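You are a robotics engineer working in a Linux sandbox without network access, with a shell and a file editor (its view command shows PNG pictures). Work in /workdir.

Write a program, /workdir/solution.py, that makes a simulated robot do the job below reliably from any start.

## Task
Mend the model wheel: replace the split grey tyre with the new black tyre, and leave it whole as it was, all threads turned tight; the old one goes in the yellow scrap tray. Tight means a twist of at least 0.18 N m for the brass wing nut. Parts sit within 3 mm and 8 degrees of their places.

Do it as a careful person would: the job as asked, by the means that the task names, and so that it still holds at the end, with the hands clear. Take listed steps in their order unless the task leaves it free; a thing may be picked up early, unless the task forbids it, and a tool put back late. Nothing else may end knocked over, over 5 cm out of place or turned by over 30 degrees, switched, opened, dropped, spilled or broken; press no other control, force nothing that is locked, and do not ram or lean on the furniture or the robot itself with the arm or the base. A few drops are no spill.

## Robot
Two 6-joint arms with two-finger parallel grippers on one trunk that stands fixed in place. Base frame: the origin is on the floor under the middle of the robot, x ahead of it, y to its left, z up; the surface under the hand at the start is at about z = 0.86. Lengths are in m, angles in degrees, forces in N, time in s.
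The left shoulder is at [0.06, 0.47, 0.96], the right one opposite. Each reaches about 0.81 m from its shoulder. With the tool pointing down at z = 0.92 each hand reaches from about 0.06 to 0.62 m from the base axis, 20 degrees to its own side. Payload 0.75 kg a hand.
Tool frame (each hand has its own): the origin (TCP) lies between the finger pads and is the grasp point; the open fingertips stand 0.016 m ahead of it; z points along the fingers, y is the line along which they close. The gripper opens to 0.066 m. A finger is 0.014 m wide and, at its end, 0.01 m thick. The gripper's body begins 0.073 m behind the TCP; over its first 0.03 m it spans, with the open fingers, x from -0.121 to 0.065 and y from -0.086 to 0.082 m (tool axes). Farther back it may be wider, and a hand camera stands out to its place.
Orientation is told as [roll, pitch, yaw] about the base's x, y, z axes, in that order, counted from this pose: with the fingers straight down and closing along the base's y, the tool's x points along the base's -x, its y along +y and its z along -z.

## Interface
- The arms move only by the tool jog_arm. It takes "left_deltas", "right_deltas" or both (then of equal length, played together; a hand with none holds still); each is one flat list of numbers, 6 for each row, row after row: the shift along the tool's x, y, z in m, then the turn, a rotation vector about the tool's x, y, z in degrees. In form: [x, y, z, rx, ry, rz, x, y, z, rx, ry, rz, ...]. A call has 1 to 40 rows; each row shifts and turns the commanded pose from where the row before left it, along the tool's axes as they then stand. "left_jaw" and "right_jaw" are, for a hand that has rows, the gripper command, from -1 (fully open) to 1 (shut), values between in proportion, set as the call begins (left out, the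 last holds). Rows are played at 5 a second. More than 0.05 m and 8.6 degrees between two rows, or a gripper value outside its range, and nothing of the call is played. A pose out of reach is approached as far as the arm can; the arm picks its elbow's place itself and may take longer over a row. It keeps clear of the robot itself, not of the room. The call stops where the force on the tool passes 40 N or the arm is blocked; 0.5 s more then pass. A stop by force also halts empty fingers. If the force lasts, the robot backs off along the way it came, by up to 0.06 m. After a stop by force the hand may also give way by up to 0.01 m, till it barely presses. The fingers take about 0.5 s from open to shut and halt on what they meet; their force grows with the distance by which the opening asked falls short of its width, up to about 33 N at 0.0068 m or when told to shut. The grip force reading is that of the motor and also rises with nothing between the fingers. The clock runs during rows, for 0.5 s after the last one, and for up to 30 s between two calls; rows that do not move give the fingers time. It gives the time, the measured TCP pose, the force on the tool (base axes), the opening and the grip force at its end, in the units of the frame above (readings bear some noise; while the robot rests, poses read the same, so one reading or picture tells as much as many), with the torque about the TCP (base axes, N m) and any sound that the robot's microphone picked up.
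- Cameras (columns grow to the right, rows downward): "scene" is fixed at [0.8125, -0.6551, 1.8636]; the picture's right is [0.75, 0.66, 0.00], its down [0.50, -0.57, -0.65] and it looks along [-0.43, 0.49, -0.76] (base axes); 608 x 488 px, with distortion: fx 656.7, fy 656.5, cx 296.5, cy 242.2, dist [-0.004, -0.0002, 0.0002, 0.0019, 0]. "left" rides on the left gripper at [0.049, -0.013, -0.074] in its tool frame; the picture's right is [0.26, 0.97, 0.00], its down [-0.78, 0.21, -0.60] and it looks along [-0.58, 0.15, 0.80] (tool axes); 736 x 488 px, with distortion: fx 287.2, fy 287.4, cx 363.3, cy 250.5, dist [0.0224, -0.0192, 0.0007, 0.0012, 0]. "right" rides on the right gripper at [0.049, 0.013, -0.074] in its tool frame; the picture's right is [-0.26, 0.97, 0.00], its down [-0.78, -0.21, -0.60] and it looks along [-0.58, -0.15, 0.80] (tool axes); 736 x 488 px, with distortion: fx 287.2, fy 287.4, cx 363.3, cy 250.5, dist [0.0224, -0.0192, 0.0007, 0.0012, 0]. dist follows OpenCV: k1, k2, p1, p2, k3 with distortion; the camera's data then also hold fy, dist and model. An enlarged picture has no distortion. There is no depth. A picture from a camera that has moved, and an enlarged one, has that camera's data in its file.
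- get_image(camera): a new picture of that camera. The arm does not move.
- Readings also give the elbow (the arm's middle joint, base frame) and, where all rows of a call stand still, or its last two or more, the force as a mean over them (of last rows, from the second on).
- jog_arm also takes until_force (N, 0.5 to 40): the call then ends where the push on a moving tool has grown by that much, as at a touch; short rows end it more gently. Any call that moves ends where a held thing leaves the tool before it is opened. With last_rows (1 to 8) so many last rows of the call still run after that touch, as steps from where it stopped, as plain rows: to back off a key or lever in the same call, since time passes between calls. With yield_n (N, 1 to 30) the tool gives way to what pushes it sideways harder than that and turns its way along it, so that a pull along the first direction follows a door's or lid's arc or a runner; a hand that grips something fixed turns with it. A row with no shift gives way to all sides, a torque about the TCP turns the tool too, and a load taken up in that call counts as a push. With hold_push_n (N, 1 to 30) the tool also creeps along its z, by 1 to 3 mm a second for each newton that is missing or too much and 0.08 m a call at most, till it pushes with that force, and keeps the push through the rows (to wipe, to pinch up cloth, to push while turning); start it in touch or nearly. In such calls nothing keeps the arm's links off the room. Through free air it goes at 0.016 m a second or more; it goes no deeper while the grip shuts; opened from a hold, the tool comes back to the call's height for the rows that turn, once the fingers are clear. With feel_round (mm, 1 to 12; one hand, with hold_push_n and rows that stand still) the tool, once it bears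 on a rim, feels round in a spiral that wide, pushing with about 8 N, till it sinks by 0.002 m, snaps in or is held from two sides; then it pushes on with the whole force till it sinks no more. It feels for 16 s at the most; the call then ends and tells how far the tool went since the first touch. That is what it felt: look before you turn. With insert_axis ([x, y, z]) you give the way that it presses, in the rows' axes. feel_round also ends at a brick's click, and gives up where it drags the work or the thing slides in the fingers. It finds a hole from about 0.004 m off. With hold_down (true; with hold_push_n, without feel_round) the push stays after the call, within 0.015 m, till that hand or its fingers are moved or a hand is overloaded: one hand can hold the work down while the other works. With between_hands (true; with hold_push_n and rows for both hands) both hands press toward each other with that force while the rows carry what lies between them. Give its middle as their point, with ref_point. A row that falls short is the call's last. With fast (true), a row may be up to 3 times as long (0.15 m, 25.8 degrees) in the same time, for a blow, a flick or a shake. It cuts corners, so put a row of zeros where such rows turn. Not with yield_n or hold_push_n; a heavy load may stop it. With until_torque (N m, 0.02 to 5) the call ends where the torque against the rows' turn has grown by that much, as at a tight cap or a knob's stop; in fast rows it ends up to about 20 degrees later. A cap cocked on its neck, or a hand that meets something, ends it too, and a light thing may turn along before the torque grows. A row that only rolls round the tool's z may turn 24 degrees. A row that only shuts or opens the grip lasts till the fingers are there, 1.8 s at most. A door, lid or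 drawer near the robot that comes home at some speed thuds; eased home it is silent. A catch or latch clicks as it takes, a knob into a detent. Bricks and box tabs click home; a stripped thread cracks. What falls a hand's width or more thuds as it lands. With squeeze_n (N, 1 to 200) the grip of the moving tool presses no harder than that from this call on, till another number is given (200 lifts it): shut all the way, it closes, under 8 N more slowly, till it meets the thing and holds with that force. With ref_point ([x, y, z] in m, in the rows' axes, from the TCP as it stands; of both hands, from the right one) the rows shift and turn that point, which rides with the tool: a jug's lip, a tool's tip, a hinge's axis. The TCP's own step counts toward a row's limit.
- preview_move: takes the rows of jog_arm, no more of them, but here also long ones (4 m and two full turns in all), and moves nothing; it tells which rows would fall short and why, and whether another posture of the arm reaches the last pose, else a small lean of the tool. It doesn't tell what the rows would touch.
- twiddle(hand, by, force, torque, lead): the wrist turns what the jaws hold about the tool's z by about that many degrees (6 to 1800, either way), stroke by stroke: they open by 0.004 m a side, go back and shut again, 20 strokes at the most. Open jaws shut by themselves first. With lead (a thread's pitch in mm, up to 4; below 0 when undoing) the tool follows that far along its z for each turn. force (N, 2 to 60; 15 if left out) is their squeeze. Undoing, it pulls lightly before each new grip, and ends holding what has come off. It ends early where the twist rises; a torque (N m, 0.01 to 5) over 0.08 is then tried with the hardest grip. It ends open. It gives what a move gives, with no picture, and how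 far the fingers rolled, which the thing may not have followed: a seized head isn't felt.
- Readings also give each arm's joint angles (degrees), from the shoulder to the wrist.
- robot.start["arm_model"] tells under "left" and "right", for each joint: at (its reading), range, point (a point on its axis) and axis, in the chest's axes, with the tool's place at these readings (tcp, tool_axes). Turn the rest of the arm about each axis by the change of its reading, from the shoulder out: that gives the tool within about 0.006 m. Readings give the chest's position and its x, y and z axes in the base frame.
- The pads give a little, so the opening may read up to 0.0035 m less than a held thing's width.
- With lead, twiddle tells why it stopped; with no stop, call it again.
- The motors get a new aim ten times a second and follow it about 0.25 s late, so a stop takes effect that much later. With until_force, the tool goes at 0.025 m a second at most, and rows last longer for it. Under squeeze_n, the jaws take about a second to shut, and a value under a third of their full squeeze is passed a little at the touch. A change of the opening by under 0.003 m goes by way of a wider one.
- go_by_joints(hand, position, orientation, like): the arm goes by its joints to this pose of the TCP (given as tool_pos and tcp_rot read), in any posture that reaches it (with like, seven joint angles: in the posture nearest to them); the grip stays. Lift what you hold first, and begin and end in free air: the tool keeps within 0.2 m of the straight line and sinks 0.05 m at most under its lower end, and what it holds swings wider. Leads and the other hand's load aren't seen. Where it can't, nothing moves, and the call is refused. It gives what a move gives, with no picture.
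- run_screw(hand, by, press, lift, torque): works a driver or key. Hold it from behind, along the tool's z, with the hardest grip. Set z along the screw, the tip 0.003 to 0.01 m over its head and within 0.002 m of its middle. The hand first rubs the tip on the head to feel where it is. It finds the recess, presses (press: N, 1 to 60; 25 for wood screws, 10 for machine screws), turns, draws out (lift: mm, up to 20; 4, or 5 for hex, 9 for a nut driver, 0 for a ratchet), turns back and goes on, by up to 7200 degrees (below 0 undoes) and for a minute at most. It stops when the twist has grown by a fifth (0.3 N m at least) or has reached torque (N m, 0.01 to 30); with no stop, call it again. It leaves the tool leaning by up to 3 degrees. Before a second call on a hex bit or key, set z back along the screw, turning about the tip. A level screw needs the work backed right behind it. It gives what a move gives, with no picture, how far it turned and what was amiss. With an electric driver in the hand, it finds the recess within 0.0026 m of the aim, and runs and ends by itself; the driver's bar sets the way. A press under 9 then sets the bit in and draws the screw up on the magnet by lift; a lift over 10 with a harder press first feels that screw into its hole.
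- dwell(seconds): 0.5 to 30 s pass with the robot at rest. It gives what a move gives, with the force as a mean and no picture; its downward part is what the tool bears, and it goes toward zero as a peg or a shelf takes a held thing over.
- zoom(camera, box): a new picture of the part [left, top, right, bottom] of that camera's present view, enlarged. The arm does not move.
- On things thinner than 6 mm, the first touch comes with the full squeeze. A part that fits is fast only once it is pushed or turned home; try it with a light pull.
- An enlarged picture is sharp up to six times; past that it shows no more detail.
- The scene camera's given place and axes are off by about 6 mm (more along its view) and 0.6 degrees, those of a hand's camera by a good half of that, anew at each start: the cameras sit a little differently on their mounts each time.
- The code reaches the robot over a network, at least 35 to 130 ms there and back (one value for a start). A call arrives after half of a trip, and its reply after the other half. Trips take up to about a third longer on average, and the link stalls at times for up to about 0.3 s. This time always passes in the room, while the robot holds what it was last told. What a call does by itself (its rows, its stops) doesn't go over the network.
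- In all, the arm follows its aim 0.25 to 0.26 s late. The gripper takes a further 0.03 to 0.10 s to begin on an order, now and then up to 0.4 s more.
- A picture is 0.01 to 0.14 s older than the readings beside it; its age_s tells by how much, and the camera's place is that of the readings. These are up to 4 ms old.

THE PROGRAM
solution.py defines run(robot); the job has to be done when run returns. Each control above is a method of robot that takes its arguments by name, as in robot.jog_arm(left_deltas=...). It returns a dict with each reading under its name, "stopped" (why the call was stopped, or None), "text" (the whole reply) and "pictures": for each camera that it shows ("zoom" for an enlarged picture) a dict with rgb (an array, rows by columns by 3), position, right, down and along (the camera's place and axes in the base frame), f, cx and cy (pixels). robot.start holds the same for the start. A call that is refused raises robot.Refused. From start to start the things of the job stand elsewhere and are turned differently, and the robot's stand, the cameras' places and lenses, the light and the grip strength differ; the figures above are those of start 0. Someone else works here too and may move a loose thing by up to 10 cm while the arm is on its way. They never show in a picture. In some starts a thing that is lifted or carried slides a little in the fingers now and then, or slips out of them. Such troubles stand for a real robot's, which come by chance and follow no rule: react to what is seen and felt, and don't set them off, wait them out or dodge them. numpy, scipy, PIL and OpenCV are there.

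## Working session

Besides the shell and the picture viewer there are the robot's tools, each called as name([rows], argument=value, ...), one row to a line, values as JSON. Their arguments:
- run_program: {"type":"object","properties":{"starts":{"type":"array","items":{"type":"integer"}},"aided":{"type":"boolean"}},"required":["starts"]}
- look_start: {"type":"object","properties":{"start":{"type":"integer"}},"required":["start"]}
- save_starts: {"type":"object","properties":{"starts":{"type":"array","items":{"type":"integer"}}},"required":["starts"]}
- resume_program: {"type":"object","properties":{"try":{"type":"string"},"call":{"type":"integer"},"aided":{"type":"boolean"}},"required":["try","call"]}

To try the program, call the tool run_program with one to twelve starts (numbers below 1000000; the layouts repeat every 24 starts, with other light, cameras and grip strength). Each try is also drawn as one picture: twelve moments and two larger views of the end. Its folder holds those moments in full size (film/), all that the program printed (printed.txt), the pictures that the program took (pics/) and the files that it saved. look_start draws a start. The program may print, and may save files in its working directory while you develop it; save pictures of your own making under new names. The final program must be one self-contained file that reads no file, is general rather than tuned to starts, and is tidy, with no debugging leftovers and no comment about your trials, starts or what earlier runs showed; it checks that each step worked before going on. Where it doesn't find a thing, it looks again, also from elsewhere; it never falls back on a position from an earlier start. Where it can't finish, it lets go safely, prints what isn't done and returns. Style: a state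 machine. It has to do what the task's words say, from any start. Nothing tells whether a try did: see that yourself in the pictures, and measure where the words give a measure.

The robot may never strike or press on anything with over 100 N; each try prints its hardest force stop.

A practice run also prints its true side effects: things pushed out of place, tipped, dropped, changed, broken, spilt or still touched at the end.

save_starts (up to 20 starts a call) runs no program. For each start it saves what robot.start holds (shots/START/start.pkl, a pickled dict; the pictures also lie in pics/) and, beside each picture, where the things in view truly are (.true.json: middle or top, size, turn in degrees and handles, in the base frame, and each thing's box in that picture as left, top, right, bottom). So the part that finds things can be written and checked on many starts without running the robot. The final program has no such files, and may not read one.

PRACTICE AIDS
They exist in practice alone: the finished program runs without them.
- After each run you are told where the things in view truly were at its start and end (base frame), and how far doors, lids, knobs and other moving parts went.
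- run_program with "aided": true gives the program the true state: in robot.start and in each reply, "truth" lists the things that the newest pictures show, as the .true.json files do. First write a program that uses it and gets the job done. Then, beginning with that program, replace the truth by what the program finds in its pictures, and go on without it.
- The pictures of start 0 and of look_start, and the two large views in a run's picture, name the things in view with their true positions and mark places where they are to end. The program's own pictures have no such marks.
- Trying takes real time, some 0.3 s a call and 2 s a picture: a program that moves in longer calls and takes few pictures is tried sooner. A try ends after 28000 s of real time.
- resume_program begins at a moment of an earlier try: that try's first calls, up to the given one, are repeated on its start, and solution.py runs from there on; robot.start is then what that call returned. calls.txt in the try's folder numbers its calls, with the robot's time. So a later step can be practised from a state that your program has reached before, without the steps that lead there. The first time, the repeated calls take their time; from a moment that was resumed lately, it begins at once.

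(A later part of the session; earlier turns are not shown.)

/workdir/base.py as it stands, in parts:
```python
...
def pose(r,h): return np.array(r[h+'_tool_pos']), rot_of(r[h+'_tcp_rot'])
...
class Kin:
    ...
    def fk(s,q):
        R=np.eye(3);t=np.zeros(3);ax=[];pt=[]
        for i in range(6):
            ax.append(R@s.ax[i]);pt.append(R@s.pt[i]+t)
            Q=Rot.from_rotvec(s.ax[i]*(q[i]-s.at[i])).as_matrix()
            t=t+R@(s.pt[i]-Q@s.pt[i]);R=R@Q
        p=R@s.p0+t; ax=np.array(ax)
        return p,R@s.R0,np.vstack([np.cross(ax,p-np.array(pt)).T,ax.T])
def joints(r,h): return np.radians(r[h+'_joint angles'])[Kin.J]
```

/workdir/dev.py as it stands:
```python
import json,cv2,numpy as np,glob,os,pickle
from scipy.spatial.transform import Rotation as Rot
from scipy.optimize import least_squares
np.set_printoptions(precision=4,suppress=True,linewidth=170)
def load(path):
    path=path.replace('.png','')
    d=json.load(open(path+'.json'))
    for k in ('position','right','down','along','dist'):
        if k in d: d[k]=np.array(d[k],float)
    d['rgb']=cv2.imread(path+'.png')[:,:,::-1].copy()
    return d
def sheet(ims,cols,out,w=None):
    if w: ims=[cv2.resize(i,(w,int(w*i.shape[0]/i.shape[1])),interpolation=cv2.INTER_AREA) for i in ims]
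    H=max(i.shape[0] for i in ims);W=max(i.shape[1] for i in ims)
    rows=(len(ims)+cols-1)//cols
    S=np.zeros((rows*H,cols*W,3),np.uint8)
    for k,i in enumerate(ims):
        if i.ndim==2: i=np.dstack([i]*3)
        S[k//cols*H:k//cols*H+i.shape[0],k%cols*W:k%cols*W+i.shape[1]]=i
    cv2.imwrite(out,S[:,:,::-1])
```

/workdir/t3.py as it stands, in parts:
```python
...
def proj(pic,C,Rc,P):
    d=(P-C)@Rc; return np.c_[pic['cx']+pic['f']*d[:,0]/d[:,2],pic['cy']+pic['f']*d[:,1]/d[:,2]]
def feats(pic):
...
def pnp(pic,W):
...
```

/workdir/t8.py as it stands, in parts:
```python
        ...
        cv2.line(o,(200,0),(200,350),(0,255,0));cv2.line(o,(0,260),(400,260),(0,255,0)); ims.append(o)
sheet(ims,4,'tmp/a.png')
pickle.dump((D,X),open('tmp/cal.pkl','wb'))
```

```bash
cd /workdir && cat > t9.py <<'EOF'
from dev import *
from base import *
from t3 import feats,proj,pnp
rv=lambda x:Rot.from_rotvec(x).as_matrix()
for run,W in [('005_start4',(0.4,-0.07)),('005_start9',(0.4,0.03))]:
    h,am,st,log=pickle.load(open(f'runs/{run}/log.pkl','rb'))
    K=Kin(st,h)
    a=np.radians(np.arange(12)*30); PB=np.c_[W[0]+0.0175*np.cos(a),W[1]+0.0175*np.sin(a),0*a+0.9268]
    PS=np.array([[W[0]+i*.027,W[1]+j*.027,0.8678] for i in(-1,1) for j in(-1,1)]); PA=np.vstack([PB,PS])
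    V=[]
    for e in log:
        if 'pic' not in e: continue
        pic=e['pic']
        try: x,nb,ns,rms=pnp(pic,W)
        except Exception as ex: print('skip',e['tag']); continue
        if rms>2: print('skip',e['tag'],rms); continue
        B,S=feats(pic); U=np.vstack([B,S.reshape(-1,2)])
        Rc=np.c_[pic['right'],pic['down'],pic['along']]
        u=proj(pic,pic['position']+x[:3],rv(x[3:])@Rc,PA); d=np.linalg.norm(U[:,None]-u[None],axis=2); k=d.min(1)<7
        p,R=pose(e['r'],h); q=joints(e['r'],h)
        V.append(dict(tag=e['tag'],pic=pic,P=PA[d.argmin(1)[k]],U=U[k],p=p,R=R,q=q,cp=R.T@(pic['position']-p),cR=R.T@Rc,fk=K.fk(q)))
    def true_pose(v,x,mode):
        if mode=='rigid': return v['p']+x[:3],rv(x[3:6])@v['R']
        if mode=='wrist':
            R=rv(x[3:6])@v['R']; return v['p']+x[:3]+0.2*(R[:,2]-v['R'][:,2]),R
        p1,R1,_=K.fk(v['q']+x[:6]); p0,Ra,_=v['fk']
        return v['p']+p1-p0+(x[12:15] if mode=='joint+t' else 0),R1@Ra.T@v['R']
    def res(x,mode,VV,split=False):
        o=[]
        for v in VV:
            p,R=true_pose(v,x,mode); o.append((proj(v['pic'],p+R@(v['cp']+x[6:9]),R@rv(x[9:12])@v['cR'],v['P'])-v['U']).ravel())
        if split: return o
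        return np.r_[np.concatenate(o),x[6:9]/0.004,x[9:12]/0.01,x[12:15]/0.004]
    for mode in ['rigid','wrist','joint','joint+t']:
      for sub in ['all','yaw']:
        VV=V if sub=='all' else [v for v in V if v['tag']=='a' or v['tag'][0]=='yaw']
        r=least_squares(res,np.zeros(15),args=(mode,VV),x_scale=0.01,loss='soft_l1')
        x=r.x; print(run,mode,sub,'rms',np.sqrt(np.mean(r.fun**2)).round(2),(np.degrees(x[:6]) if 'joint' in mode else np.r_[x[:3]*1000,np.degrees(x[3:6])]).round(2),(x[6:9]*1000).round(1),np.degrees(x[9:12]).round(2),(x[12:]*1000).round(1))
        print('    ',[round(float(np.sqrt(np.mean(o**2))),1) for o in res(x,mode,V,True)])
    print([v['tag'] for v in V])
EOF
python t9.py
```

```text
skip a 6.35988617460153
005_start4 rigid all rms 2.78 [-1.9   0.96  1.2   2.94  2.25 -6.61] [  5.5 -11.4  -2.7] [ 0.33  0.08 -7.68] [0. 0. 0.]
     [0.6, 0.3, 0.4, 0.9, 0.4, 0.4, 0.7, 0.5, 0.4, 0.5, 1.5, 0.5, 1.8, 0.5, 4.9, 9.3, 2.5]
005_start4 rigid yaw rms 0.49 [-1.87  0.73  5.31  3.11  1.97  1.32] [ 4.7 -4.3  1.5] [0.21 0.12 0.13] [0. 0. 0.]
     [0.4, 0.2, 0.4, 0.7, 0.5, 0.4, 0.5, 0.5, 0.6, 0.8, 2.3, 0.5, 2.0, 0.5, 13.2, 15.4, 3.8]
005_start4 wrist all rms 1.42 [  5.73 -10.4    3.47   3.17   2.17  -1.  ] [ 5.2 -6.   0.1] [ 0.36  0.06 -2.08] [0. 0. 0.]
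     [0.7, 0.5, 0.5, 0.9, 0.4, 0.5, 0.8, 0.6, 0.3, 0.5, 1.7, 0.4, 1.8, 0.4, 4.1, 3.5, 0.7]
005_start4 wrist yaw rms 0.48 [  5.14 -10.02   4.99   3.11   1.96   1.53] [ 4.7 -4.2  1.7] [0.2  0.12 0.34] [0. 0. 0.]
     [0.4, 0.2, 0.4, 0.6, 0.5, 0.4, 0.5, 0.5, 0.6, 1.0, 2.5, 0.7, 2.2, 0.5, 14.3, 15.0, 6.6]
005_start4 joint all rms 1.33 [-0.93 -0.18 -0.31  3.15  0.25 -2.08] [ 5.8 -5.4  0.1] [-0.26 -0.36  0.12] [0. 0. 0.]
     [0.6, 1.0, 1.3, 2.1, 1.1, 0.8, 0.9, 1.3, 0.8, 0.7, 1.4, 0.9, 1.4, 0.7, 2.5, 2.3, 1.7]
005_start4 joint yaw rms 0.51 [-1.15 -1.12  0.71  3.55 -0.55 -2.24] [ 4.7 -4.4  3.2] [0.21 0.12 0.04] [0. 0. 0.]
     [0.4, 0.3, 0.4, 0.8, 0.5, 0.4, 0.5, 0.5, 0.6, 2.9, 2.4, 3.4, 6.5, 0.1, 6.4, 2.8, 1.0]
005_start4 joint+t all rms 0.76 [-0.85 -0.09 -0.37  3.09 -0.53 -1.98] [ 4.8 -4.8  0.3] [0.01 0.1  0.07] [-2.1 -3.1  1.1]
     [0.5, 0.4, 0.6, 1.2, 0.7, 0.5, 0.7, 0.7, 0.7, 1.0, 0.8, 1.1, 0.8, 0.4, 0.7, 0.5, 1.1]
005_start4 joint+t yaw rms 0.5 [-0.69 -0.77 -0.21  3.54 -0.01 -1.73] [ 4.7 -4.4  3.2] [0.21 0.12 0.04] [ 2.4 -3.6 -1.7]
     [0.4, 0.3, 0.4, 0.7, 0.5, 0.4, 0.5, 0.5, 0.6, 2.1, 1.0, 2.1, 3.4, 0.6, 4.5, 4.5, 0.6]
[('yaw', 45), ('yaw', 90), ('yaw', 135), ('yaw', 180), ('yaw', 90), ('yaw', 0), ('yaw', -45), ('yaw', -90), ('yaw', 0), ('pos', (-0.04, 0, 0)), ('pos', (0, -0.04, 0)), ('pos', (-0.03, -0.03, 0.04)), ('pos', (-0.06, -0.06, 0.0)), ('pos', (0, 0, -0.012)), ('tilt', (0, -20, 0)), ('tilt', (20, 0, 0)), ('tilt', (0, 10, 0))]
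005_start9 rigid all rms 4.25 [ 0.62  8.78  1.67 -0.57  4.1   2.45] [-5.8  1.1 -2.1] [-0.1  -0.19  2.08] [0. 0. 0.]
     [3.0, 1.0, 0.7, 1.2, 0.7, 0.6, 3.6, 0.9, 0.7, 0.9, 2.0, 7.8, 1.5, 1.6, 6.8, 7.5, 9.7, 6.9]
005_start9 rigid yaw rms 1.54 [ -1.34   8.54 -24.47  -0.57   4.13   0.47] [ -6.7  -0.7 -28. ] [-0.19 -0.12  0.05] [0. 0. 0.]
     [2.9, 1.0, 0.9, 1.0, 0.6, 0.3, 3.1, 0.3, 0.2, 0.7, 1.9, 7.2, 2.2, 1.7, 7.0, 28.2, 41.5, 18.1]
005_start9 wrist all rms 3.48 [15.66 11.11  5.01 -0.66  4.2   0.25] [-6.1 -0.6  1.9] [-0.13 -0.29 -0.12] [0. 0. 0.]
     [2.9, 0.9, 0.7, 1.4, 0.8, 0.7, 3.8, 1.0, 0.7, 1.0, 2.0, 8.0, 1.7, 1.6, 6.8, 4.2, 4.4, 6.7]
005_start9 wrist yaw rms 1.52 [ 13.17  10.61 -24.06  -0.6    4.14  -0.09] [ -6.8  -1.1 -27. ] [-0.19 -0.12 -0.51] [0. 0. 0.]
     [2.9, 1.0, 0.9, 1.0, 0.6, 0.3, 3.1, 0.3, 0.2, 0.7, 1.7, 7.2, 2.4, 1.7, 7.0, 35.6, 39.8, 20.0]
005_start9 joint all rms 2.93 [-1.64  0.73 -1.06  3.18  2.63 -0.07] [-7.3 -0.7 -4.5] [-0.24  0.14 -0.15] [0. 0. 0.]
     [2.6, 1.2, 1.2, 1.1, 1.2, 1.5, 4.0, 1.6, 1.4, 1.5, 2.0, 1.4, 1.2, 2.7, 7.5, 1.5, 0.7, 6.3]
005_start9 joint yaw rms 1.45 [-1.83 -0.65  2.85  3.65 -0.05 -0.56] [ -6.7  -0.6 -11.1] [-0.2  -0.11  0.07] [0. 0. 0.]
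     [2.2, 0.8, 0.5, 1.3, 0.8, 0.3, 3.5, 0.3, 0.6, 0.5, 9.3, 16.7, 5.4, 18.6, 3.6, 33.7, 28.9, 15.3]
005_start9 joint+t all rms 2.87 [-0.95  0.54 -0.99  3.31  2.47  0.44] [-7.4 -0.7 -4.3] [-0.25  0.18 -0.03] [ 5.4  4.9 -1.3]
     [2.7, 0.9, 1.0, 1.2, 1.0, 1.2, 4.0, 1.2, 1.1, 1.3, 2.0, 0.4, 1.2, 1.5, 7.5, 1.4, 0.6, 6.4]
005_start9 joint+t yaw rms 1.29 [-4.15 -5.88  5.78  3.59  2.41 -2.78] [-6.6 -0.6  4.2] [-0.19 -0.16  0.07] [ -4.  -27.7 -20. ]
     [1.2, 0.8, 0.7, 1.0, 0.8, 0.5, 3.0, 0.2, 0.4, 0.5, 13.6, 36.4, 20.8, 46.5, 3.6, 45.8, 35.0, 17.1]
['a', ('yaw', -45), ('yaw', -90), ('yaw', -135), ('yaw', -180), ('yaw', -90), ('yaw', 0), ('yaw', 45), ('yaw', 90), ('yaw', 0), ('pos', (-0.04, 0, 0)), ('pos', (0, 0.04, 0)), ('pos', (-0.03, 0.03, 0.04)), ('pos', (-0.06, 0.06, 0.0)), ('pos', (0, 0, -0.012)), ('tilt', (0, -20, 0)), ('tilt', (-20, 0, 0)), ('tilt', (0, 10, 0))]
```

```bash
cd /workdir && sed -n '/^def run/,$p' runs/009_start9/solution.py; tail -60 runs/009_start9/printed.txt | cut -c1-200; python -c "
import pickle
s=pickle.load(open('shots/0/start.pkl','rb'))
print(s['arm_model']); print(s['text'][:1500])"
```

```text
def run(robot):
    np.set_printoptions(suppress=True,precision=2,linewidth=200)
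    r=robot.start
    T={t['name']:t for t in r['truth']}
    W=np.array(T['red bead ring']['centre'])
    h='right' if W[1]<0 else 'left'; o='left' if h=='right' else 'right'
    K=Kin(r,h); log=[]; s=1 if h=='right' else -1
    p,R=pose(r,o); r=robot.jog_arm(**{o+'_deltas':rows_between(p,R,np.array([0.33,0.40*s,1.10]),down(0))})
    sh=np.array([0.06,-0.47*s,0]); d=np.linalg.norm((W-sh)[:2]); az=s*np.radians(62)
    er=np.array([np.cos(az),np.sin(az),0]); et=np.array([-np.sin(az),np.cos(az),0]); ez=np.array([0,0,1.]); B=np.array([er,et,ez])
    C=sh+d*er+[0,0,0.955]
    def send(rows):
        nonlocal r
        r=robot.jog_arm(**{h+'_deltas':rows})
        if any('reach' in k for k in r): print('REACH')
        log.append((rows,{k:v for k,v in r.items() if k not in('pictures','truth','text')}))
    def go(p1,R1): send(rows_between(*pose(r,h),p1,R1))
    def jstep(u,n=1):
        q=joints(r,h); dq=np.zeros(6); dq[[0,1,4]]=u
        p0,R0,_=K.fk(q); p1,R1,_=K.fk(q+dq)
        send(rows_between(p0,R0,p1,R1,step=max(np.linalg.norm(p1-p0),1e-6)/(n-0.5)))
    D=down(0)
    go(C+[0,0,0.05]-0.04*er,D); go(C,D)
    rng=np.random.default_rng(1)
    for dl,n in [([0.15,0.6,0.2],2),([0.0,0.0,0.0],2),([0.2,0.8,0.3],4)]:
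      delta=np.radians(dl); print(dl,n)
      for k in range(5):
        go(C+[0,0,0.02]+B.T@rng.uniform(-0.02,0.02,3)*[1,1,0.3],D)
        tg=C+B.T@(rng.uniform(-1,1,3)*[0.002,0.002,0.004]); q0=joints(r,h); go(tg,D)
        slack=np.sign(joints(r,h)-q0)[[0,1,4]]*delta*0.5; out=[]
        for it in range(12):
            p,R=pose(r,h); e=B@(tg-p)*1000; out.append(e)
            off=np.abs(e[[1,2,0]])>[0.25,1.0,0.25]
            if not off.any(): break
            J=K.fk(joints(r,h))[2][:3][:,[0,1,4]]; dq=np.linalg.solve(J,tg-p)
            take=np.sign(dq)*delta-slack; take*=take*dq>0
            u=np.where(off,0.7*dq+take,0)
            jstep(u,n)
            moved=np.linalg.solve(J,pose(r,h)[0]-p); slack=np.clip(slack+u-moved,-delta,delta)
        print(' ',len(out),' '.join('(%.1f %.1f %.1f)'%tuple(e) for e in out))
      p=pose(r,h)[0]; out=[]
      for i in range(8):
          J=K.fk(joints(r,h))[2]; jstep(np.array([0,-0.003/J[2,1],0])); out.append(B@(pose(r,h)[0]-p)*1000)
      print('  shoulder',' '.join('(%.1f %.1f %.1f)'%tuple(e) for e in out))
      for i in range(2): jstep(np.array([0,0.012/J[2,1],0]))
    pickle.dump((h,{k:v for k,v in robot.start.items() if k!='pictures'},log),open('log.pkl','wb'))
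[0.15, 0.6, 0.2] 2
  11 (0.6 0.5 13.3) (-0.1 -1.6 5.0) (-0.7 -1.4 -2.3) (0.3 -1.0 -2.5) (0.1 -0.4 -2.7) (-0.0 0.2 -2.8) (-0.0 0.4 -2.5) (-0.2 0.4 0.4) (-0.7 0.4 0.8) (0.9 -0.1 1.0) (-0.2 0.0 0.9)
  12 (-0.9 1.5 11.7) (0.1 1.2 2.1) (0.9 1.0 -0.9) (0.7 -0.1 -2.0) (-0.5 -0.2 -1.7) (0.6 -1.2 -0.5) (0.9 -1.2 -0.5) (-0.5 -1.2 -1.9) (-0.7 0.5 -0.7) (0.3 0.3 -0.7) (-0.0 0.3 1.8) (-0.3 0.2 -4.5)
  12 (1.7 1.5 -4.2) (-0.3 -0.5 -3.6) (1.7 -0.7 1.4) (1.0 0.4 -2.9) (-1.3 0.5 -3.0) (0.3 -0.1 -2.6) (0.2 -0.1 -1.8) (-0.1 -0.3 -1.2) (-0.6 -0.5 0.8) (0.3 -0.3 0.5) (-0.5 -0.2 1.1) (-0.3 -0.1 1.0)
  12 (3.9 -0.3 -12.0) (-1.6 3.0 -0.4) (-1.2 2.1 -0.8) (-0.2 1.5 -1.0) (-0.1 1.0 -1.2) (-1.0 -1.2 2.3) (-1.3 -0.3 3.1) (-0.6 0.7 2.8) (0.6 0.4 2.5) (0.9 0.5 1.2) (0.3 -0.5 -1.8) (-1.2 -0.1 -3.2)
REACH
  12 (-0.5 -1.2 13.1) (0.8 -1.5 3.0) (1.5 -0.5 -0.5) (0.7 0.1 -0.9) (0.7 0.1 -1.2) (0.5 -0.2 6.2) (-0.0 1.0 1.0) (-0.0 1.0 0.1) (-0.3 0.3 -0.2) (0.4 0.1 -1.6) (-0.4 -1.4 -3.5) (-0.2 -1.4 -2.2)
  shoulder (-1.0 -1.4 -4.7) (-1.8 -1.5 -6.9) (-2.4 -1.5 -11.3) (-2.0 -1.6 -14.2) (-0.8 -1.6 -15.5) (-0.8 -1.4 -16.6) (-1.4 -2.1 -22.8) (-0.9 -1.5 -23.1)
[0.0, 0.0, 0.0] 2
  12 (-2.3 -1.8 -9.8) (-0.0 -0.6 -3.8) (1.6 0.2 -1.6) (0.8 0.2 -1.7) (0.4 0.3 -0.5) (-0.3 0.4 -0.3) (-0.4 0.4 -0.2) (-0.4 0.4 -0.1) (-1.0 0.3 0.6) (-0.5 0.3 0.8) (-0.4 0.3 1.0) (-0.1 0.1 1.2)
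  12 (3.1 -0.9 -10.1) (0.9 -1.2 -4.9) (-1.5 -1.2 -2.3) (-0.8 -0.5 0.6) (-0.8 -0.4 0.6) (-0.4 0.4 2.3) (1.2 0.3 3.9) (0.2 0.5 0.5) (-0.2 0.6 0.7) (-0.1 0.5 0.8) (-0.1 0.5 0.7) (-0.1 0.5 0.7)
  12 (-2.8 2.8 11.8) (0.0 0.3 4.6) (1.5 -0.1 2.1) (1.2 -0.3 1.1) (0.3 -0.3 -0.4) (0.2 -0.3 -0.7) (0.4 -0.3 -1.5) (0.4 -0.3 -1.9) (-1.0 -0.5 -4.1) (-0.8 -0.4 2.2) (-0.7 -0.4 2.3) (-0.4 -0.3 1.7)
  12 (5.0 -0.8 -11.1) (-0.5 -0.5 -4.3) (-2.6 -0.5 -3.2) (-0.0 0.7 0.6) (-0.1 0.7 0.5) (-1.0 0.8 0.3) (-1.0 0.8 0.3) (1.0 0.6 2.2) (1.3 0.7 0.1) (-0.4 0.4 -0.5) (-0.9 0.5 -1.1) (-0.9 -0.1 1.5)
  12 (2.6 0.2 -12.5) (0.8 -0.0 -5.6) (0.5 -0.2 0.7) (0.8 -0.3 0.3) (0.7 -0.1 -0.0) (0.3 -0.1 -0.0) (0.3 -0.1 -0.1) (-0.7 -0.1 -0.1) (-1.1 -0.2 -0.0) (-1.2 -0.2 0.1) (0.4 -0.2 1.9) (0.7 0.0 0.9)
  shoulder (0.9 0.2 -4.5) (0.1 0.3 -4.9) (0.5 0.1 -6.5) (0.7 0.1 -8.3) (0.5 0.2 -10.9) (0.2 0.6 -14.6) (-0.5 0.7 -16.9) (-1.0 -0.2 -22.7)
[0.2, 0.8, 0.3] 4
  12 (1.7 -0.7 -16.8) (-0.2 1.7 4.1) (-1.6 0.9 3.0) (-1.5 0.6 2.9) (0.4 -0.2 4.4) (0.2 -0.4 1.2) (-0.2 1.2 -0.3) (-0.5 0.3 -0.6) (2.1 -0.0 -0.4) (1.2 -0.3 -3.9) (0.0 0.0 3.3) (-1.0 1.6 -1.4)
  3 (3.9 -1.7 -11.5) (-0.4 -0.3 -1.9) (0.0 0.1 0.2)
REACH
  10 (-1.0 0.3 7.9) (2.5 0.3 5.6) (0.5 -0.1 -1.2) (0.5 -0.2 1.6) (0.4 -0.1 -2.9) (0.4 -0.1 -2.8) (-0.7 -0.4 -1.7) (0.7 0.5 0.9) (0.2 0.3 0.8) (0.1 -0.2 1.0)
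REACH
  12 (-0.1 2.3 13.7) (-0.4 -0.8 2.6) (0.6 -0.7 -1.4) (1.5 -0.9 2.3) (-0.0 0.8 -2.1) (0.2 0.6 -0.2) (0.4 -1.8 0.3) (-0.3 -1.8 0.1) (-0.0 0.8 2.6) (2.1 -0.1 0.2) (0.3 0.1 -1.9) (-0.0 -0.2 3.1)
REACH
  11 (0.2 0.1 11.6) (0.9 0.5 1.4) (1.0 0.5 -1.1) (-1.1 0.5 2.0) (0.4 0.1 -7.3) (-0.8 -0.2 1.2) (1.3 -0.6 -4.0) (-0.1 1.7 -1.6) (0.5 0.6 -1.5) (-0.3 0.5 -1.2) (-0.2 0.2 -0.8)
  shoulder (-2.3 0.3 -3.1) (-2.0 0.4 -7.1) (-3.2 0.4 -10.6) (-2.9 0.7 -13.7) (-2.8 0.6 -16.5) (-2.2 0.5 -19.6) (-1.6 0.6 -21.1) (-1.9 0.8 -23.2)
{'left': {'at': [62.05, 32.41, 0.0, 33.16, 0.0, 115.49, 61.79], 'range': [[-175.0, 175.0], [-104.0, 70.0], [0.0, 0.0], [2.0, 178.0], [-175.0, 175.0], [-105.0, 126.0], [-175.0, 175.0]], 'point': [[0.06, 0.47, -0.0481], [0.06, 0.47, 0.0], [0.06, 0.47, 0.0], [0.1589, 0.2835, 0.2213], [0.2443, 0.1227, 0.3041], [0.2869, 0.0423, 0.3454], [0.286, 0.044, 0.2407]], 'axis': [[0.0, 0.0, -1.0], [0.8834, 0.4687, 0.0], [0.0, 0.0, 0.0], [0.8834, 0.4687, 0.0], [-0.4267, 0.8043, -0.4136], [0.8834, 0.4687, 0.0], [0.0086, -0.0164, 0.9998]], 'slides': [False, False, False, False, False, False, False], 'tcp': [0.2853, 0.0455, 0.1457], 'tool_axes': [[-1.0, 0.0037, 0.0079], [0.0039, 0.9999, 0.0163], [-0.0078, 0.0164, -0.9998]]}, 'right': {'at': [37.86, -3.09, 0.0, 79.58, -0.03, 104.22, 37.59], 'range': [[-175.0, 175.0], [-104.0, 70.0], [0.0, 0.0], [2.0, 178.0], [-175.0, 175.0], [-105.0, 126.0], [-175.0, 175.0]], 'point': [[0.06, -0.47, -0.048], [0.06, -0.47, 0.0], [0.06, -0.47, 0.0], [0.0942, -0.4434, 0.3028], [0.2477, -0.3241, 0.3495], [0.3245, -0.2644, 0.3728], [0.3235, -0.2652, 0.2681]], 'axis': [[0.0, 0.0, 1.0], [-0.6137, 0.7895, 0.0], [0.0, 0.0, 0.0], [-0.6137, 0.7895, 0.0], [0.7677, 0.5968, 0.2335], [-0.6136, 0.7896, -0.0006], [-0.0094, -0.0081, -0.9999]], 'slides': [False, False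, False, False, False, False, False], 'tcp': [0.3227, -0.266, 0.1731], 'tool_axes': [[-1.0, -0.0037, 0.0087], [-0.0038, 1.0, -0.008], [-0.0087, -0.0081, -0.9999]]}}
clock: 0.0
left_tool_pos: [0.2851, 0.0457, 1.1058]
left_tcp_rot: [0.9, 0.5, -0.2]
left_ft_force: [-0.8, -0.1, -0.1]
left_torque: [0.03, 0.01, 0.01]
left_finger_gap: 0.066
left_grip_force: 0.1
left_joint angles: [62.1, 32.4, 0.0, 33.2, 0.0, 115.5, 61.8]
left_elbow: [0.1571, 0.2852, 1.181]
right_tool_pos: [0.3226, -0.2659, 1.1331]
right_tcp_rot: [-0.5, 0.5, 0.2]
right_ft_force: [-0.2, -0.3, 0.2]
right_torque: [0.04, -0.03, 0.0]
right_finger_gap: 0.0659
right_grip_force: 0.0
right_joint angles: [37.9, -3.1, 0.0, 79.6, 0.0, 104.2, 37.6]
right_elbow: [0.0933, -0.4451, 1.2635]
chest position: [0.0001, -0.0, 0.9601]
chest axes: [[1.0, 0.0004, 0.0], [-0.0004, 1.0, 0.0], [0.0, 0.0, 1.0]]
```

```bash
mkdir -p /workdir/src && cd /workdir && cat > src/a_core.py <<'EOF'
import cv2
import numpy as np
from scipy.optimize import least_squares
from scipy.spatial.transform import Rotation

TABLE = 0.86
UP = np.array([0.0, 0.0, 1.0])
FINGERS_DOWN = np.diag([-1.0, 1.0, -1.0])
STILL = [0.0] * 6


class Failed(Exception):
    """A step that cannot be finished."""


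def turn(rotvec):
    return Rotation.from_rotvec(rotvec).as_matrix()


def rotvec_of(matrix):
    return Rotation.from_matrix(matrix).as_rotvec()


def spin(degrees):
    return turn(UP * np.radians(degrees))


def wrap(degrees, period=360.0):
    return (degrees + period / 2) % period - period / 2


def bearing(vector):
    return np.degrees(np.arctan2(vector[1], vector[0]))


def along(degrees):
    return np.array([np.cos(np.radians(degrees)), np.sin(np.radians(degrees)), 0.0])


def at(place, z):
    return np.array([place[0], place[1], z])


def apart(a, b):
    return float(np.hypot(a[0] - b[0], a[1] - b[1]))


def yaw_of(axes):
    return bearing(spin(-90) @ axes[:, 1])


def pointing_down(yaw):
    return spin(yaw) @ FINGERS_DOWN


class Reading:
    """What the motors tell of one arm at one moment."""

    def __init__(self, reply, side):
        self.place = np.array(reply[side + '_tool_pos'])
        self.axes = Rotation.from_euler('xyz', reply[side + '_tcp_rot'], degrees=True).as_matrix() @ FINGERS_DOWN
        self.joints = np.radians(reply[side + '_joint angles'])[Arm.JOINTS]
        self.gap = reply[side + '_finger_gap']
        self.force = np.array(reply[side + '_ft_force'])
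        self.torque = np.array(reply[side + '_torque'])


class Link:
    """The line to the robot; it keeps the newest readings."""

    def __init__(self, robot):
        self.robot = robot
        self.reply = robot.start

    def call(self, control, **arguments):
        reply = getattr(self.robot, control)(**arguments)
        if 'left_tool_pos' in reply:
            self.reply = reply
        return reply


class Arm:
    JOINTS = [0, 1, 3, 4, 5, 6]
    HAND_LENGTH = 0.2
    STRETCH = 0.594
    ROLL_LIMIT = 168.0

    def __init__(self, link, side, start):
        self.link, self.side = link, side
        self.outward = 1.0 if side == 'left' else -1.0
        model = start['arm_model'][side]
        chest, chest_axes = np.array(start['chest position']), np.array(start['chest axes']).T
        self.rest = np.radians(model['at'])[self.JOINTS]
        self.pivots = np.array(model['point'])[self.JOINTS] @ chest_axes.T + chest
        self.hinges = np.array(model['axis'])[self.JOINTS] @ chest_axes.T
        self.hinges /= np.linalg.norm(self.hinges, axis=1)[:, None]
        self.rest_place = chest_axes @ model['tcp'] + chest
        self.shoulder = self.pivots[1]
        self.error = np.zeros(15)
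        now, picture = Reading(start, side), start['pictures'][side]
        self.lens_place = now.axes.T @ (picture['position'] - now.place)
        self.lens_axes = now.axes.T @ np.c_[picture['right'], picture['down'], picture['along']]
        self.lens = picture['f'], picture['cx'], picture['cy'], picture['rgb'].shape[1], picture['rgb'].shape[0]

    def now(self):
        return Reading(self.link.reply, self.side)

    def chain(self, joints):
        """Tool place, tool turn since the start, and Jacobian of the place."""
        axes, shift, hinges, pivots = np.eye(3), np.zeros(3), [], []
        for hinge, pivot, angle in zip(self.hinges, self.pivots, joints - self.rest):
            hinges.append(axes @ hinge)
            pivots.append(axes @ pivot + shift)
            step = turn(hinge * angle)
            shift = shift + axes @ (pivot - step @ pivot)
            axes = axes @ step
        place = axes @ self.rest_place + shift
        return place, axes, np.cross(hinges, place - np.array(pivots)).T

    def pose(self, reading=None, error=None):
        """The tool's true pose: the reading with the joint offsets and the base shift put right."""
        reading = reading or self.now()
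        error = self.error if error is None else error
        read_place, read_axes, _ = self.chain(reading.joints)
        true_place, true_axes, _ = self.chain(reading.joints + error[:6])
        return reading.place + true_place - read_place + error[6:9], true_axes @ read_axes.T @ reading.axes

    def azimuth(self, place):
        return bearing(place - self.shoulder)

    def rows_to(self, place, axes, step=0.03):
        start, start_axes = self.pose()
        skew = self.now().axes @ start_axes.T
        yaws = [self.azimuth(p) + wrap(yaw_of(a) - self.azimuth(p)) for p, a in ((start, start_axes), (place, axes))]
        if abs(wrap(yaws[1] - yaws[0])) < 10:
            yaws[1] = yaws[0] + wrap(yaws[1] - yaws[0])
        leans = [rotvec_of(a @ pointing_down(y).T) for a, y in zip((start_axes, axes), yaws)]
        swing = abs(yaws[1] - yaws[0]) + np.degrees(np.linalg.norm(leans[1] - leans[0]))
        count = max(1, int(np.ceil(np.linalg.norm(place - start) / step)), int(np.ceil(swing / 8.2)))
        rows, before = [], start_axes
        for share in np.arange(1, count + 1) / count:
            after = turn(leans[0] + share * (leans[1] - leans[0])) @ pointing_down(yaws[0] + share * (yaws[1] - yaws[0]))
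            rows += [*(skew @ before).T @ (place - start) / count, *np.degrees(rotvec_of(before.T @ after))]
            before = after
        return rows

    def jog(self, rows, jaw=None, **options):
        if jaw is not None:
            options[self.side + '_jaw'] = float(jaw)
        for first in range(0, len(rows), 240):
            reply = self.link.call('jog_arm', **{self.side + '_deltas': [float(v) for v in rows[first:first + 240]]}, **options)
            if reply['stopped']:
                break
        return reply

    def move(self, place, axes, step=0.03, **options):
        return self.jog(self.rows_to(place, axes, step), **options)

    def roll(self, degrees, advance=0.0, step=20.0, **options):
        count = int(np.ceil(abs(degrees) / step))
        return self.jog([0, 0, advance / count, 0, 0, degrees / count] * count, **options)

    def open_to(self, gap, wait=3, **options):
        return self.jog(STILL * wait, jaw=np.clip(1 - gap / 0.033, -1, 1), **options)

    def settle(self, place, axes, side=0.0005, height=0.001, tries=12):
        """Creep up on a pose against the joints' friction."""
        for attempt in range(tries):
            here, here_axes = self.pose()
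            miss, twist = place - here, rotvec_of(axes @ here_axes.T)
            if apart(place, here) < side and abs(miss[2]) < height and np.linalg.norm(twist) < np.radians(1.5):
                return True
            if np.linalg.norm(miss) > 0.02 or np.linalg.norm(twist) > np.radians(1.5):
                self.move(here + miss * (1.0 if np.linalg.norm(miss) > 0.02 else 0.6), axes)
                continue
            joints = self.now().joints
            before, before_axes, jacobian = self.chain(joints)
            used = [0, 1, 4]
            change = np.zeros(6)
            change[used] = 0.7 * np.linalg.solve(jacobian[:, used], miss)
            radial = along(self.azimuth(here))
            change[used] *= np.abs([np.cross(radial, miss)[2], miss[2], radial @ miss]) > [side / 2, height / 2, side / 2]
            after, after_axes, _ = self.chain(joints + change)
            read = self.now().axes
            self.jog([*read.T @ (after - before), *np.degrees(read.T @ rotvec_of(after_axes @ before_axes.T))])
        return False

    def look(self, point=None, radius=None, box=None):
        """An enlarged picture of the ball round a point, or of a box."""
        self.jog(STILL * 2)
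        f, cx, cy, width, height = self.lens
        if box is None:
            place, axes = self.pose()
            seen = self.lens_axes.T @ (axes.T @ (point - place) - self.lens_place - self.error[9:12])
            half = min(f * radius / seen[2], height / 2 - 1)
            u = np.clip(cx + f * seen[0] / seen[2], min(1.5 * half, width / 2), max(width - 1.5 * half, width / 2))
            v = np.clip(cy + f * seen[1] / seen[2], half, height - half)
            box = [u - 1.5 * half, v - half, u + 1.5 * half, v + half]
        picture = self.link.call('zoom', camera=self.side, box=[int(round(v)) for v in box])['pictures']['zoom']
        return View(picture, self)


class View:
    """An undistorted picture with the pose of its camera."""

    def __init__(self, picture, arm=None):
        self.rgb, self.arm = picture['rgb'], arm
        self.f, self.middle = picture['f'], np.array([picture['cx'], picture['cy']])
        self.place = np.array(picture['position'])
        self.axes = np.c_[picture['right'], picture['down'], picture['along']]
        if arm:
            self.reading = arm.now()
            self.on_tool = self.reading.axes.T @ (self.place - self.reading.place), self.reading.axes.T @ self.axes
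            self.correct()
        smooth = cv2.GaussianBlur(self.rgb.astype(np.float32), (0, 0), 0.7) + 2
        grey = smooth.min(axis=2)
        self.colour = smooth / np.median(smooth[grey >= np.percentile(grey, 85)], axis=0)

    def correct(self, error=None):
        error = self.arm.error if error is None else error
        self.tool_place, self.tool_axes = self.arm.pose(self.reading, error)
        self.place = self.tool_place + self.tool_axes @ (self.on_tool[0] + error[9:12])
        self.axes = self.tool_axes @ turn(error[12:15]) @ self.on_tool[1]

    def project(self, points):
        seen = (np.asarray(points) - self.place) @ self.axes
        return self.middle + self.f * seen[..., :2] / seen[..., 2:]

    def on_level(self, pixels, z):
        pixels = np.asarray(pixels, float)
        rays = np.concatenate([(pixels - self.middle) / self.f, np.ones(pixels.shape[:-1] + (1,))], axis=-1) @ self.axes.T
        return self.place + rays * (z - self.place[2]) / rays[..., 2:]
EOF
cat > src/x_explore.py <<'EOF'

import pickle
np.set_printoptions(precision=4,suppress=True,linewidth=200)
def spots(mask,lo,hi):
    n,l,s,c=cv2.connectedComponentsWithStats((~mask).astype(np.uint8),connectivity=4)
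    H,W=mask.shape
    return np.array([c[i] for i in range(1,n) if lo<s[i,4]<hi and s[i,4]>0.6*s[i,2]*s[i,3] and 0.6<s[i,2]/s[i,3]<1.6 and s[i,0]>0 and s[i,1]>0 and s[i,0]+s[i,2]<W and s[i,1]+s[i,3]<H]).reshape(-1,2)
def wheel_marks(W):
    return np.array([at(W,0.9268)+0.0175*along(30*k) for k in range(12)]),np.array([at(W,0.8678)+[i*.027,j*.027,0] for i in(-1,1) for j in(-1,1)])
def match(v,W):
    r,g,b=v.colour.transpose(2,0,1); B,S=spots(r>1.55*b,40,700),spots(b>1.4*r,60,1200); PB,PS=wheel_marks(W); ub=v.project(PB)
    best=min(((np.linalg.norm(B[:,None]-ub[None]-(x-u),axis=2).min(1).clip(0,10).sum(),*(x-u)) for x in B for u in ub))
    sh=np.array(best[1:]); d=np.linalg.norm(B[:,None]-ub[None]-sh,axis=2); k=d.min(1)<18
    e=np.linalg.norm(S[:,None]-v.project(PS)[None]-sh,axis=2); m=e.min(1)<45
    return np.vstack([PB[d.argmin(1)[k]],PS[e.argmin(1)[m]]]),np.vstack([B[k],S[m]])
PRIOR=np.r_[np.radians([1.5,1.5,1.5,3,3,2]),[0.003]*3,[0.004]*3,np.radians([0.4]*3)]
def calibrate(arm,obs):
    def res(x):
        o=[]
        for v,P,U in obs: v.correct(x*PRIOR); o.append((v.project(P)-U).ravel()/0.7)
        return np.r_[np.concatenate(o),x]
    r=least_squares(res,arm.error/PRIOR,loss='soft_l1',f_scale=2); arm.error=r.x*PRIOR
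    print('cal rms',np.sqrt(np.mean(r.fun**2)).round(2),[len(o[1]) for o in obs],np.degrees(arm.error[:6]).round(2),(arm.error[6:12]*1000).round(1),np.degrees(arm.error[12:]).round(2))
def say(arm,tag,ref=np.zeros(3)):
    p,R=arm.pose(); n=arm.now(); r=arm.link.reply
    print(f"{tag} t={r['clock']:.0f} p={((p-ref)*1000).round(1)} tilt={np.degrees(R[:2,2]).round(1)} yaw={yaw_of(R):.0f} q6={np.degrees(n.joints[5]):.0f} gap={n.gap*1000:.1f} F={n.force} Tz={n.torque[2]} {r['stopped'] or ''}",[k for k in r if 'reach' in k or 'sound' in k or 'heard' in k] or '')
def setup(robot):
    link=Link(robot); st=robot.start
    T={t['name']:t for t in st['truth']}; W=np.array(T['red bead ring']['centre'])
    arms={s:Arm(link,s,st) for s in('left','right')}
    a,o=(arms['right'],arms['left']) if W[1]<0 else (arms['left'],arms['right'])
    o.move(np.array([0.33,0.40*o.outward,1.10]),pointing_down(0))
    az=a.azimuth(W); a.move(at(W,1.02)-0.03*along(az),pointing_down(az)); obs=[]
    for tw in [0,90,160,-90,-160,0]:
        a.move(at(W,0.975),pointing_down(az+tw)); a.move(at(W,0.975),pointing_down(az+tw))
        v=a.look(box=[215,75,515,275]); obs.append((v,*match(v,W))); calibrate(a,obs)
    return link,a,o,W,T,obs
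def save(name,*things):
    arms=[t for t in things if isinstance(t,Arm)]; link=arms[0].link; robot=link.robot; link.robot=None
    pickle.dump(things,open(name,'wb')); link.robot=robot
def restore(robot,path):
    things=pickle.load(open(path,'rb')); link=[t for t in things if isinstance(t,Arm)][0].link
    link.robot=robot; link.reply=robot.start; return things
EOF
cat > body.py <<'EOF'

def run(robot):
    link,a,o,W,T,obs=setup(robot); save('state.pkl',a,o,W,T,obs)
    W0=at(W,0); az=a.azimuth(W)
    # wings along base y: closing along y at yaw 0
    yaw=az+wrap(0-az+85,180)-85
    D=pointing_down(yaw)
    a.open_to(0.046); a.move(at(W,0.965),D); print(a.settle(at(W,0.965),D)); say(a,'above',W0)
    print(a.settle(at(W,0.950),D)); say(a,'down',W0); a.look(at(W,0.93),0.03)
    a.open_to(0,5); say(a,'shut',W0); a.look(at(W,0.93),0.03)
    for k in range(3):
        a.roll(-20,step=5); say(a,'turn',W0)
    a.look(at(W,0.93),0.03); print(link.reply['text'])
    a.open_to(0.046); say(a,'open',W0); a.look(at(W,0.93),0.03)
EOF
cat src/a_core.py src/x_explore.py body.py > solution.py; python -m py_compile solution.py
```

```text
(no output)
```

run_program(starts=[4], aided=true)

```text
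start 4: the program crashed; ended at 38 s after 26 calls; force stops 0; side effects: none; picture: runs/011_start4/film.png
truly, at the start (base frame, m): new black tyre middle [0.332, -0.074, 0.872], turned 77.0 degrees; red bead ring middle [0.4, -0.07, 0.922], turned -90.0 degrees; brass wing nut middle [0.4, -0.07, 0.935], turned -90.0 degrees; split grey tyre middle [0.4, -0.07, 0.906], turned -90.0 degrees; yellow scrap tray top [0.403, 0.079, 0.864], turned -65.0 degrees; yellow scrap tray middle [0.403, 0.079, 0.872], turned -65.0 degrees; failed grey print with shifted layers middle [0.556, -0.169, 0.867], turned 164.0 degrees; right catch of the spare battery middle [0.596, -0.05, 0.919], slid to -0.0 (shut 0.0, open 0.003); battery charger plug middle [0.65, 0.148, 0.96], turned 0.0 degrees; battery charger cord middle [0.625, 0.09, 0.874]; spare drill battery middle [0.63, -0.05, 0.918], turned 0.0 degrees; battery charger middle [0.63, -0.07, 0.884], turned 0.0 degrees
truly, at the end (base frame, m): new black tyre middle [0.332, -0.074, 0.872], turned 77.0 degrees; red bead ring middle [0.4, -0.07, 0.922], turned -90.0 degrees; brass wing nut middle [0.4, -0.07, 0.935], turned -90.0 degrees; split grey tyre middle [0.4, -0.07, 0.906], turned -90.0 degrees; yellow scrap tray top [0.403, 0.079, 0.864], turned -65.0 degrees; silver wheel rim middle [0.4, -0.07, 0.912], turned -90.0 degrees; yellow scrap tray middle [0.403, 0.079, 0.872], turned -65.0 degrees; failed grey print with shifted layers middle [0.556, -0.169, 0.867], turned 164.0 degrees; spare drill battery middle [0.63, -0.05, 0.918], turned 0.0 degrees; battery charger middle [0.63, -0.07, 0.884], turned 0.0 degrees; battery charger cord middle [0.625, 0.09, 0.874]; battery charger plug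 middle [0.65, 0.148, 0.96], turned 0.0 degrees; wooden backing block middle [0.65, -0.29, 0.879], turned 94.0 degrees; failed green print with shifted layers middle [0.765, -0.008, 0.864], turned 90.0 degrees; failed purple print with shifted layers middle [0.776, 0.038, 0.866], turned 127.0 degrees; sanding block middle [0.8, -0.12, 0.875], turned 170.0 degrees
truly, parts that move: right catch of the spare battery slides from 0 (shut) to 3 (open) mm: -0 at the start, -0 to -0 on the way, -0 at the end
cal rms 0.57 [12] [-1.12 -0.74  0.44  2.89 -0.52 -2.  ] [-0.5 -2.1 -0.5  3.7 -1.5  0.8] [-0.08 -0.08 -0.05]
cal rms 0.64 [12, 12] [-1.02 -0.8   0.59  3.56 -0.88 -2.06] [-0.6 -2.1 -0.5  4.7 -4.7  0.6] [ 0.18 -0.05 -0.03]
cal rms 0.91 [12, 12, 12] [-0.72 -0.69  1.69  3.31 -1.99 -1.8 ] [ 0.8 -2.9 -1.7  4.7 -4.1 -7.4] [ 0.33  0.05 -0.01]
cal rms 0.98 [12, 12, 12, 12] [-0.4  -0.04 -0.54  3.2  -0.45 -1.4 ] [ 1.2 -6.3 -1.5  4.7 -3.9 -1.7] [ 0.51  0.09 -0.02]
cal rms 1.01 [12, 12, 12, 12, 13] [-0.59 -0.21 -0.29  3.3  -0.57 -1.6 ] [ 0.5 -5.2 -1.9  4.4 -4.1 -2. ] [ 0.39  0.2  -0.  ]
cal rms 0.96 [12, 12, 12, 12, 13, 13] [-0.39 -0.17 -0.09  3.44 -0.83 -1.4 ] [ 2.2 -7.1  0.6  4.4 -4.5 -1. ] [ 0.24  0.21 -0.01]
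Traceback (most recent call last):
  File "solution.py", line 278, in run
    link,a,o,W,T,obs=setup(robot); save('state.pkl',a,o,W,T,obs)
                                   ~~~~^^^^^^^^^^^^^^^^^^^^^^^^^
  File "solution.py", line 272, in save
    pickle.dump(things,open(name,'wb')); link.robot=robot
    ~~~~~~~~~~~^^^^^^^^^^^^^^^^^^^^^^^^
_pickle.PicklingError: Can't pickle <class '<run_path>.Arm'>: import of module '<run_path>' failed
```

```bash
cd /workdir && python - <<'EOF'
import re
s=open('src/x_explore.py').read()
i=s.index('def save(')
s=s[:i]+'''def save(name,*things):
    class P(pickle.Pickler):
        def persistent_id(self,o):
            if isinstance(o,Link): return 'link'
            if isinstance(o,type) and globals().get(o.__name__) is o: return o.__name__
        def reducer_override(self,o):
            if globals().get(type(o).__name__) is type(o): return object.__new__,(type(o),),o.__dict__
            return NotImplemented
    P(open(name,'wb')).dump(things)
def restore(link,path):
    class U(pickle.Unpickler):
        def persistent_load(self,n): return link if n=='link' else globals()[n]
    return U(open(path,'rb')).load()
'''
open('src/x_explore.py','w').write(s)
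from dev import *
sheet([load(p)['rgb'] for p in sorted(glob.glob('runs/011_start4/pics/*zoom.png'))],3,'tmp/a.png',w=490)
EOF
cat src/a_core.py src/x_explore.py body.py > solution.py
```

```text
(no output)
```

View /workdir/tmp/a.png

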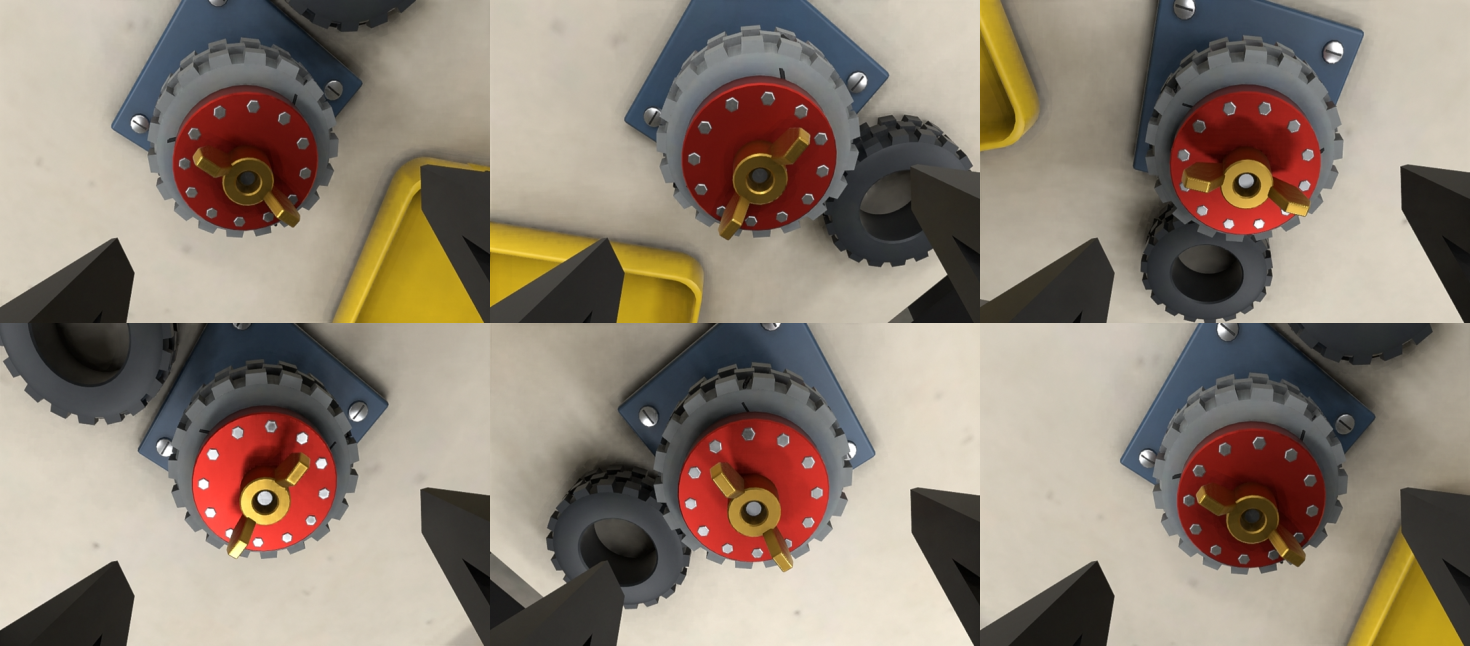

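```bash
cd /workdir && python - <<'EOF'
s=open('src/x_explore.py').read()
s=s.replace('''    for tw in [0,90,160,-90,-160,0]:
''','''    t0=wrap(bearing(a.lens_place)-az,90)
    for tw in np.clip([t0,t0+90,t0-90,t0-180*np.sign(t0)],-168,168):
''').replace('box=[215,75,515,275]','box=[205,55,535,275]')
open('src/x_explore.py','w').write(s)
EOF
cat src/a_core.py src/x_explore.py body.py > solution.py
```

```text
(no output)
```

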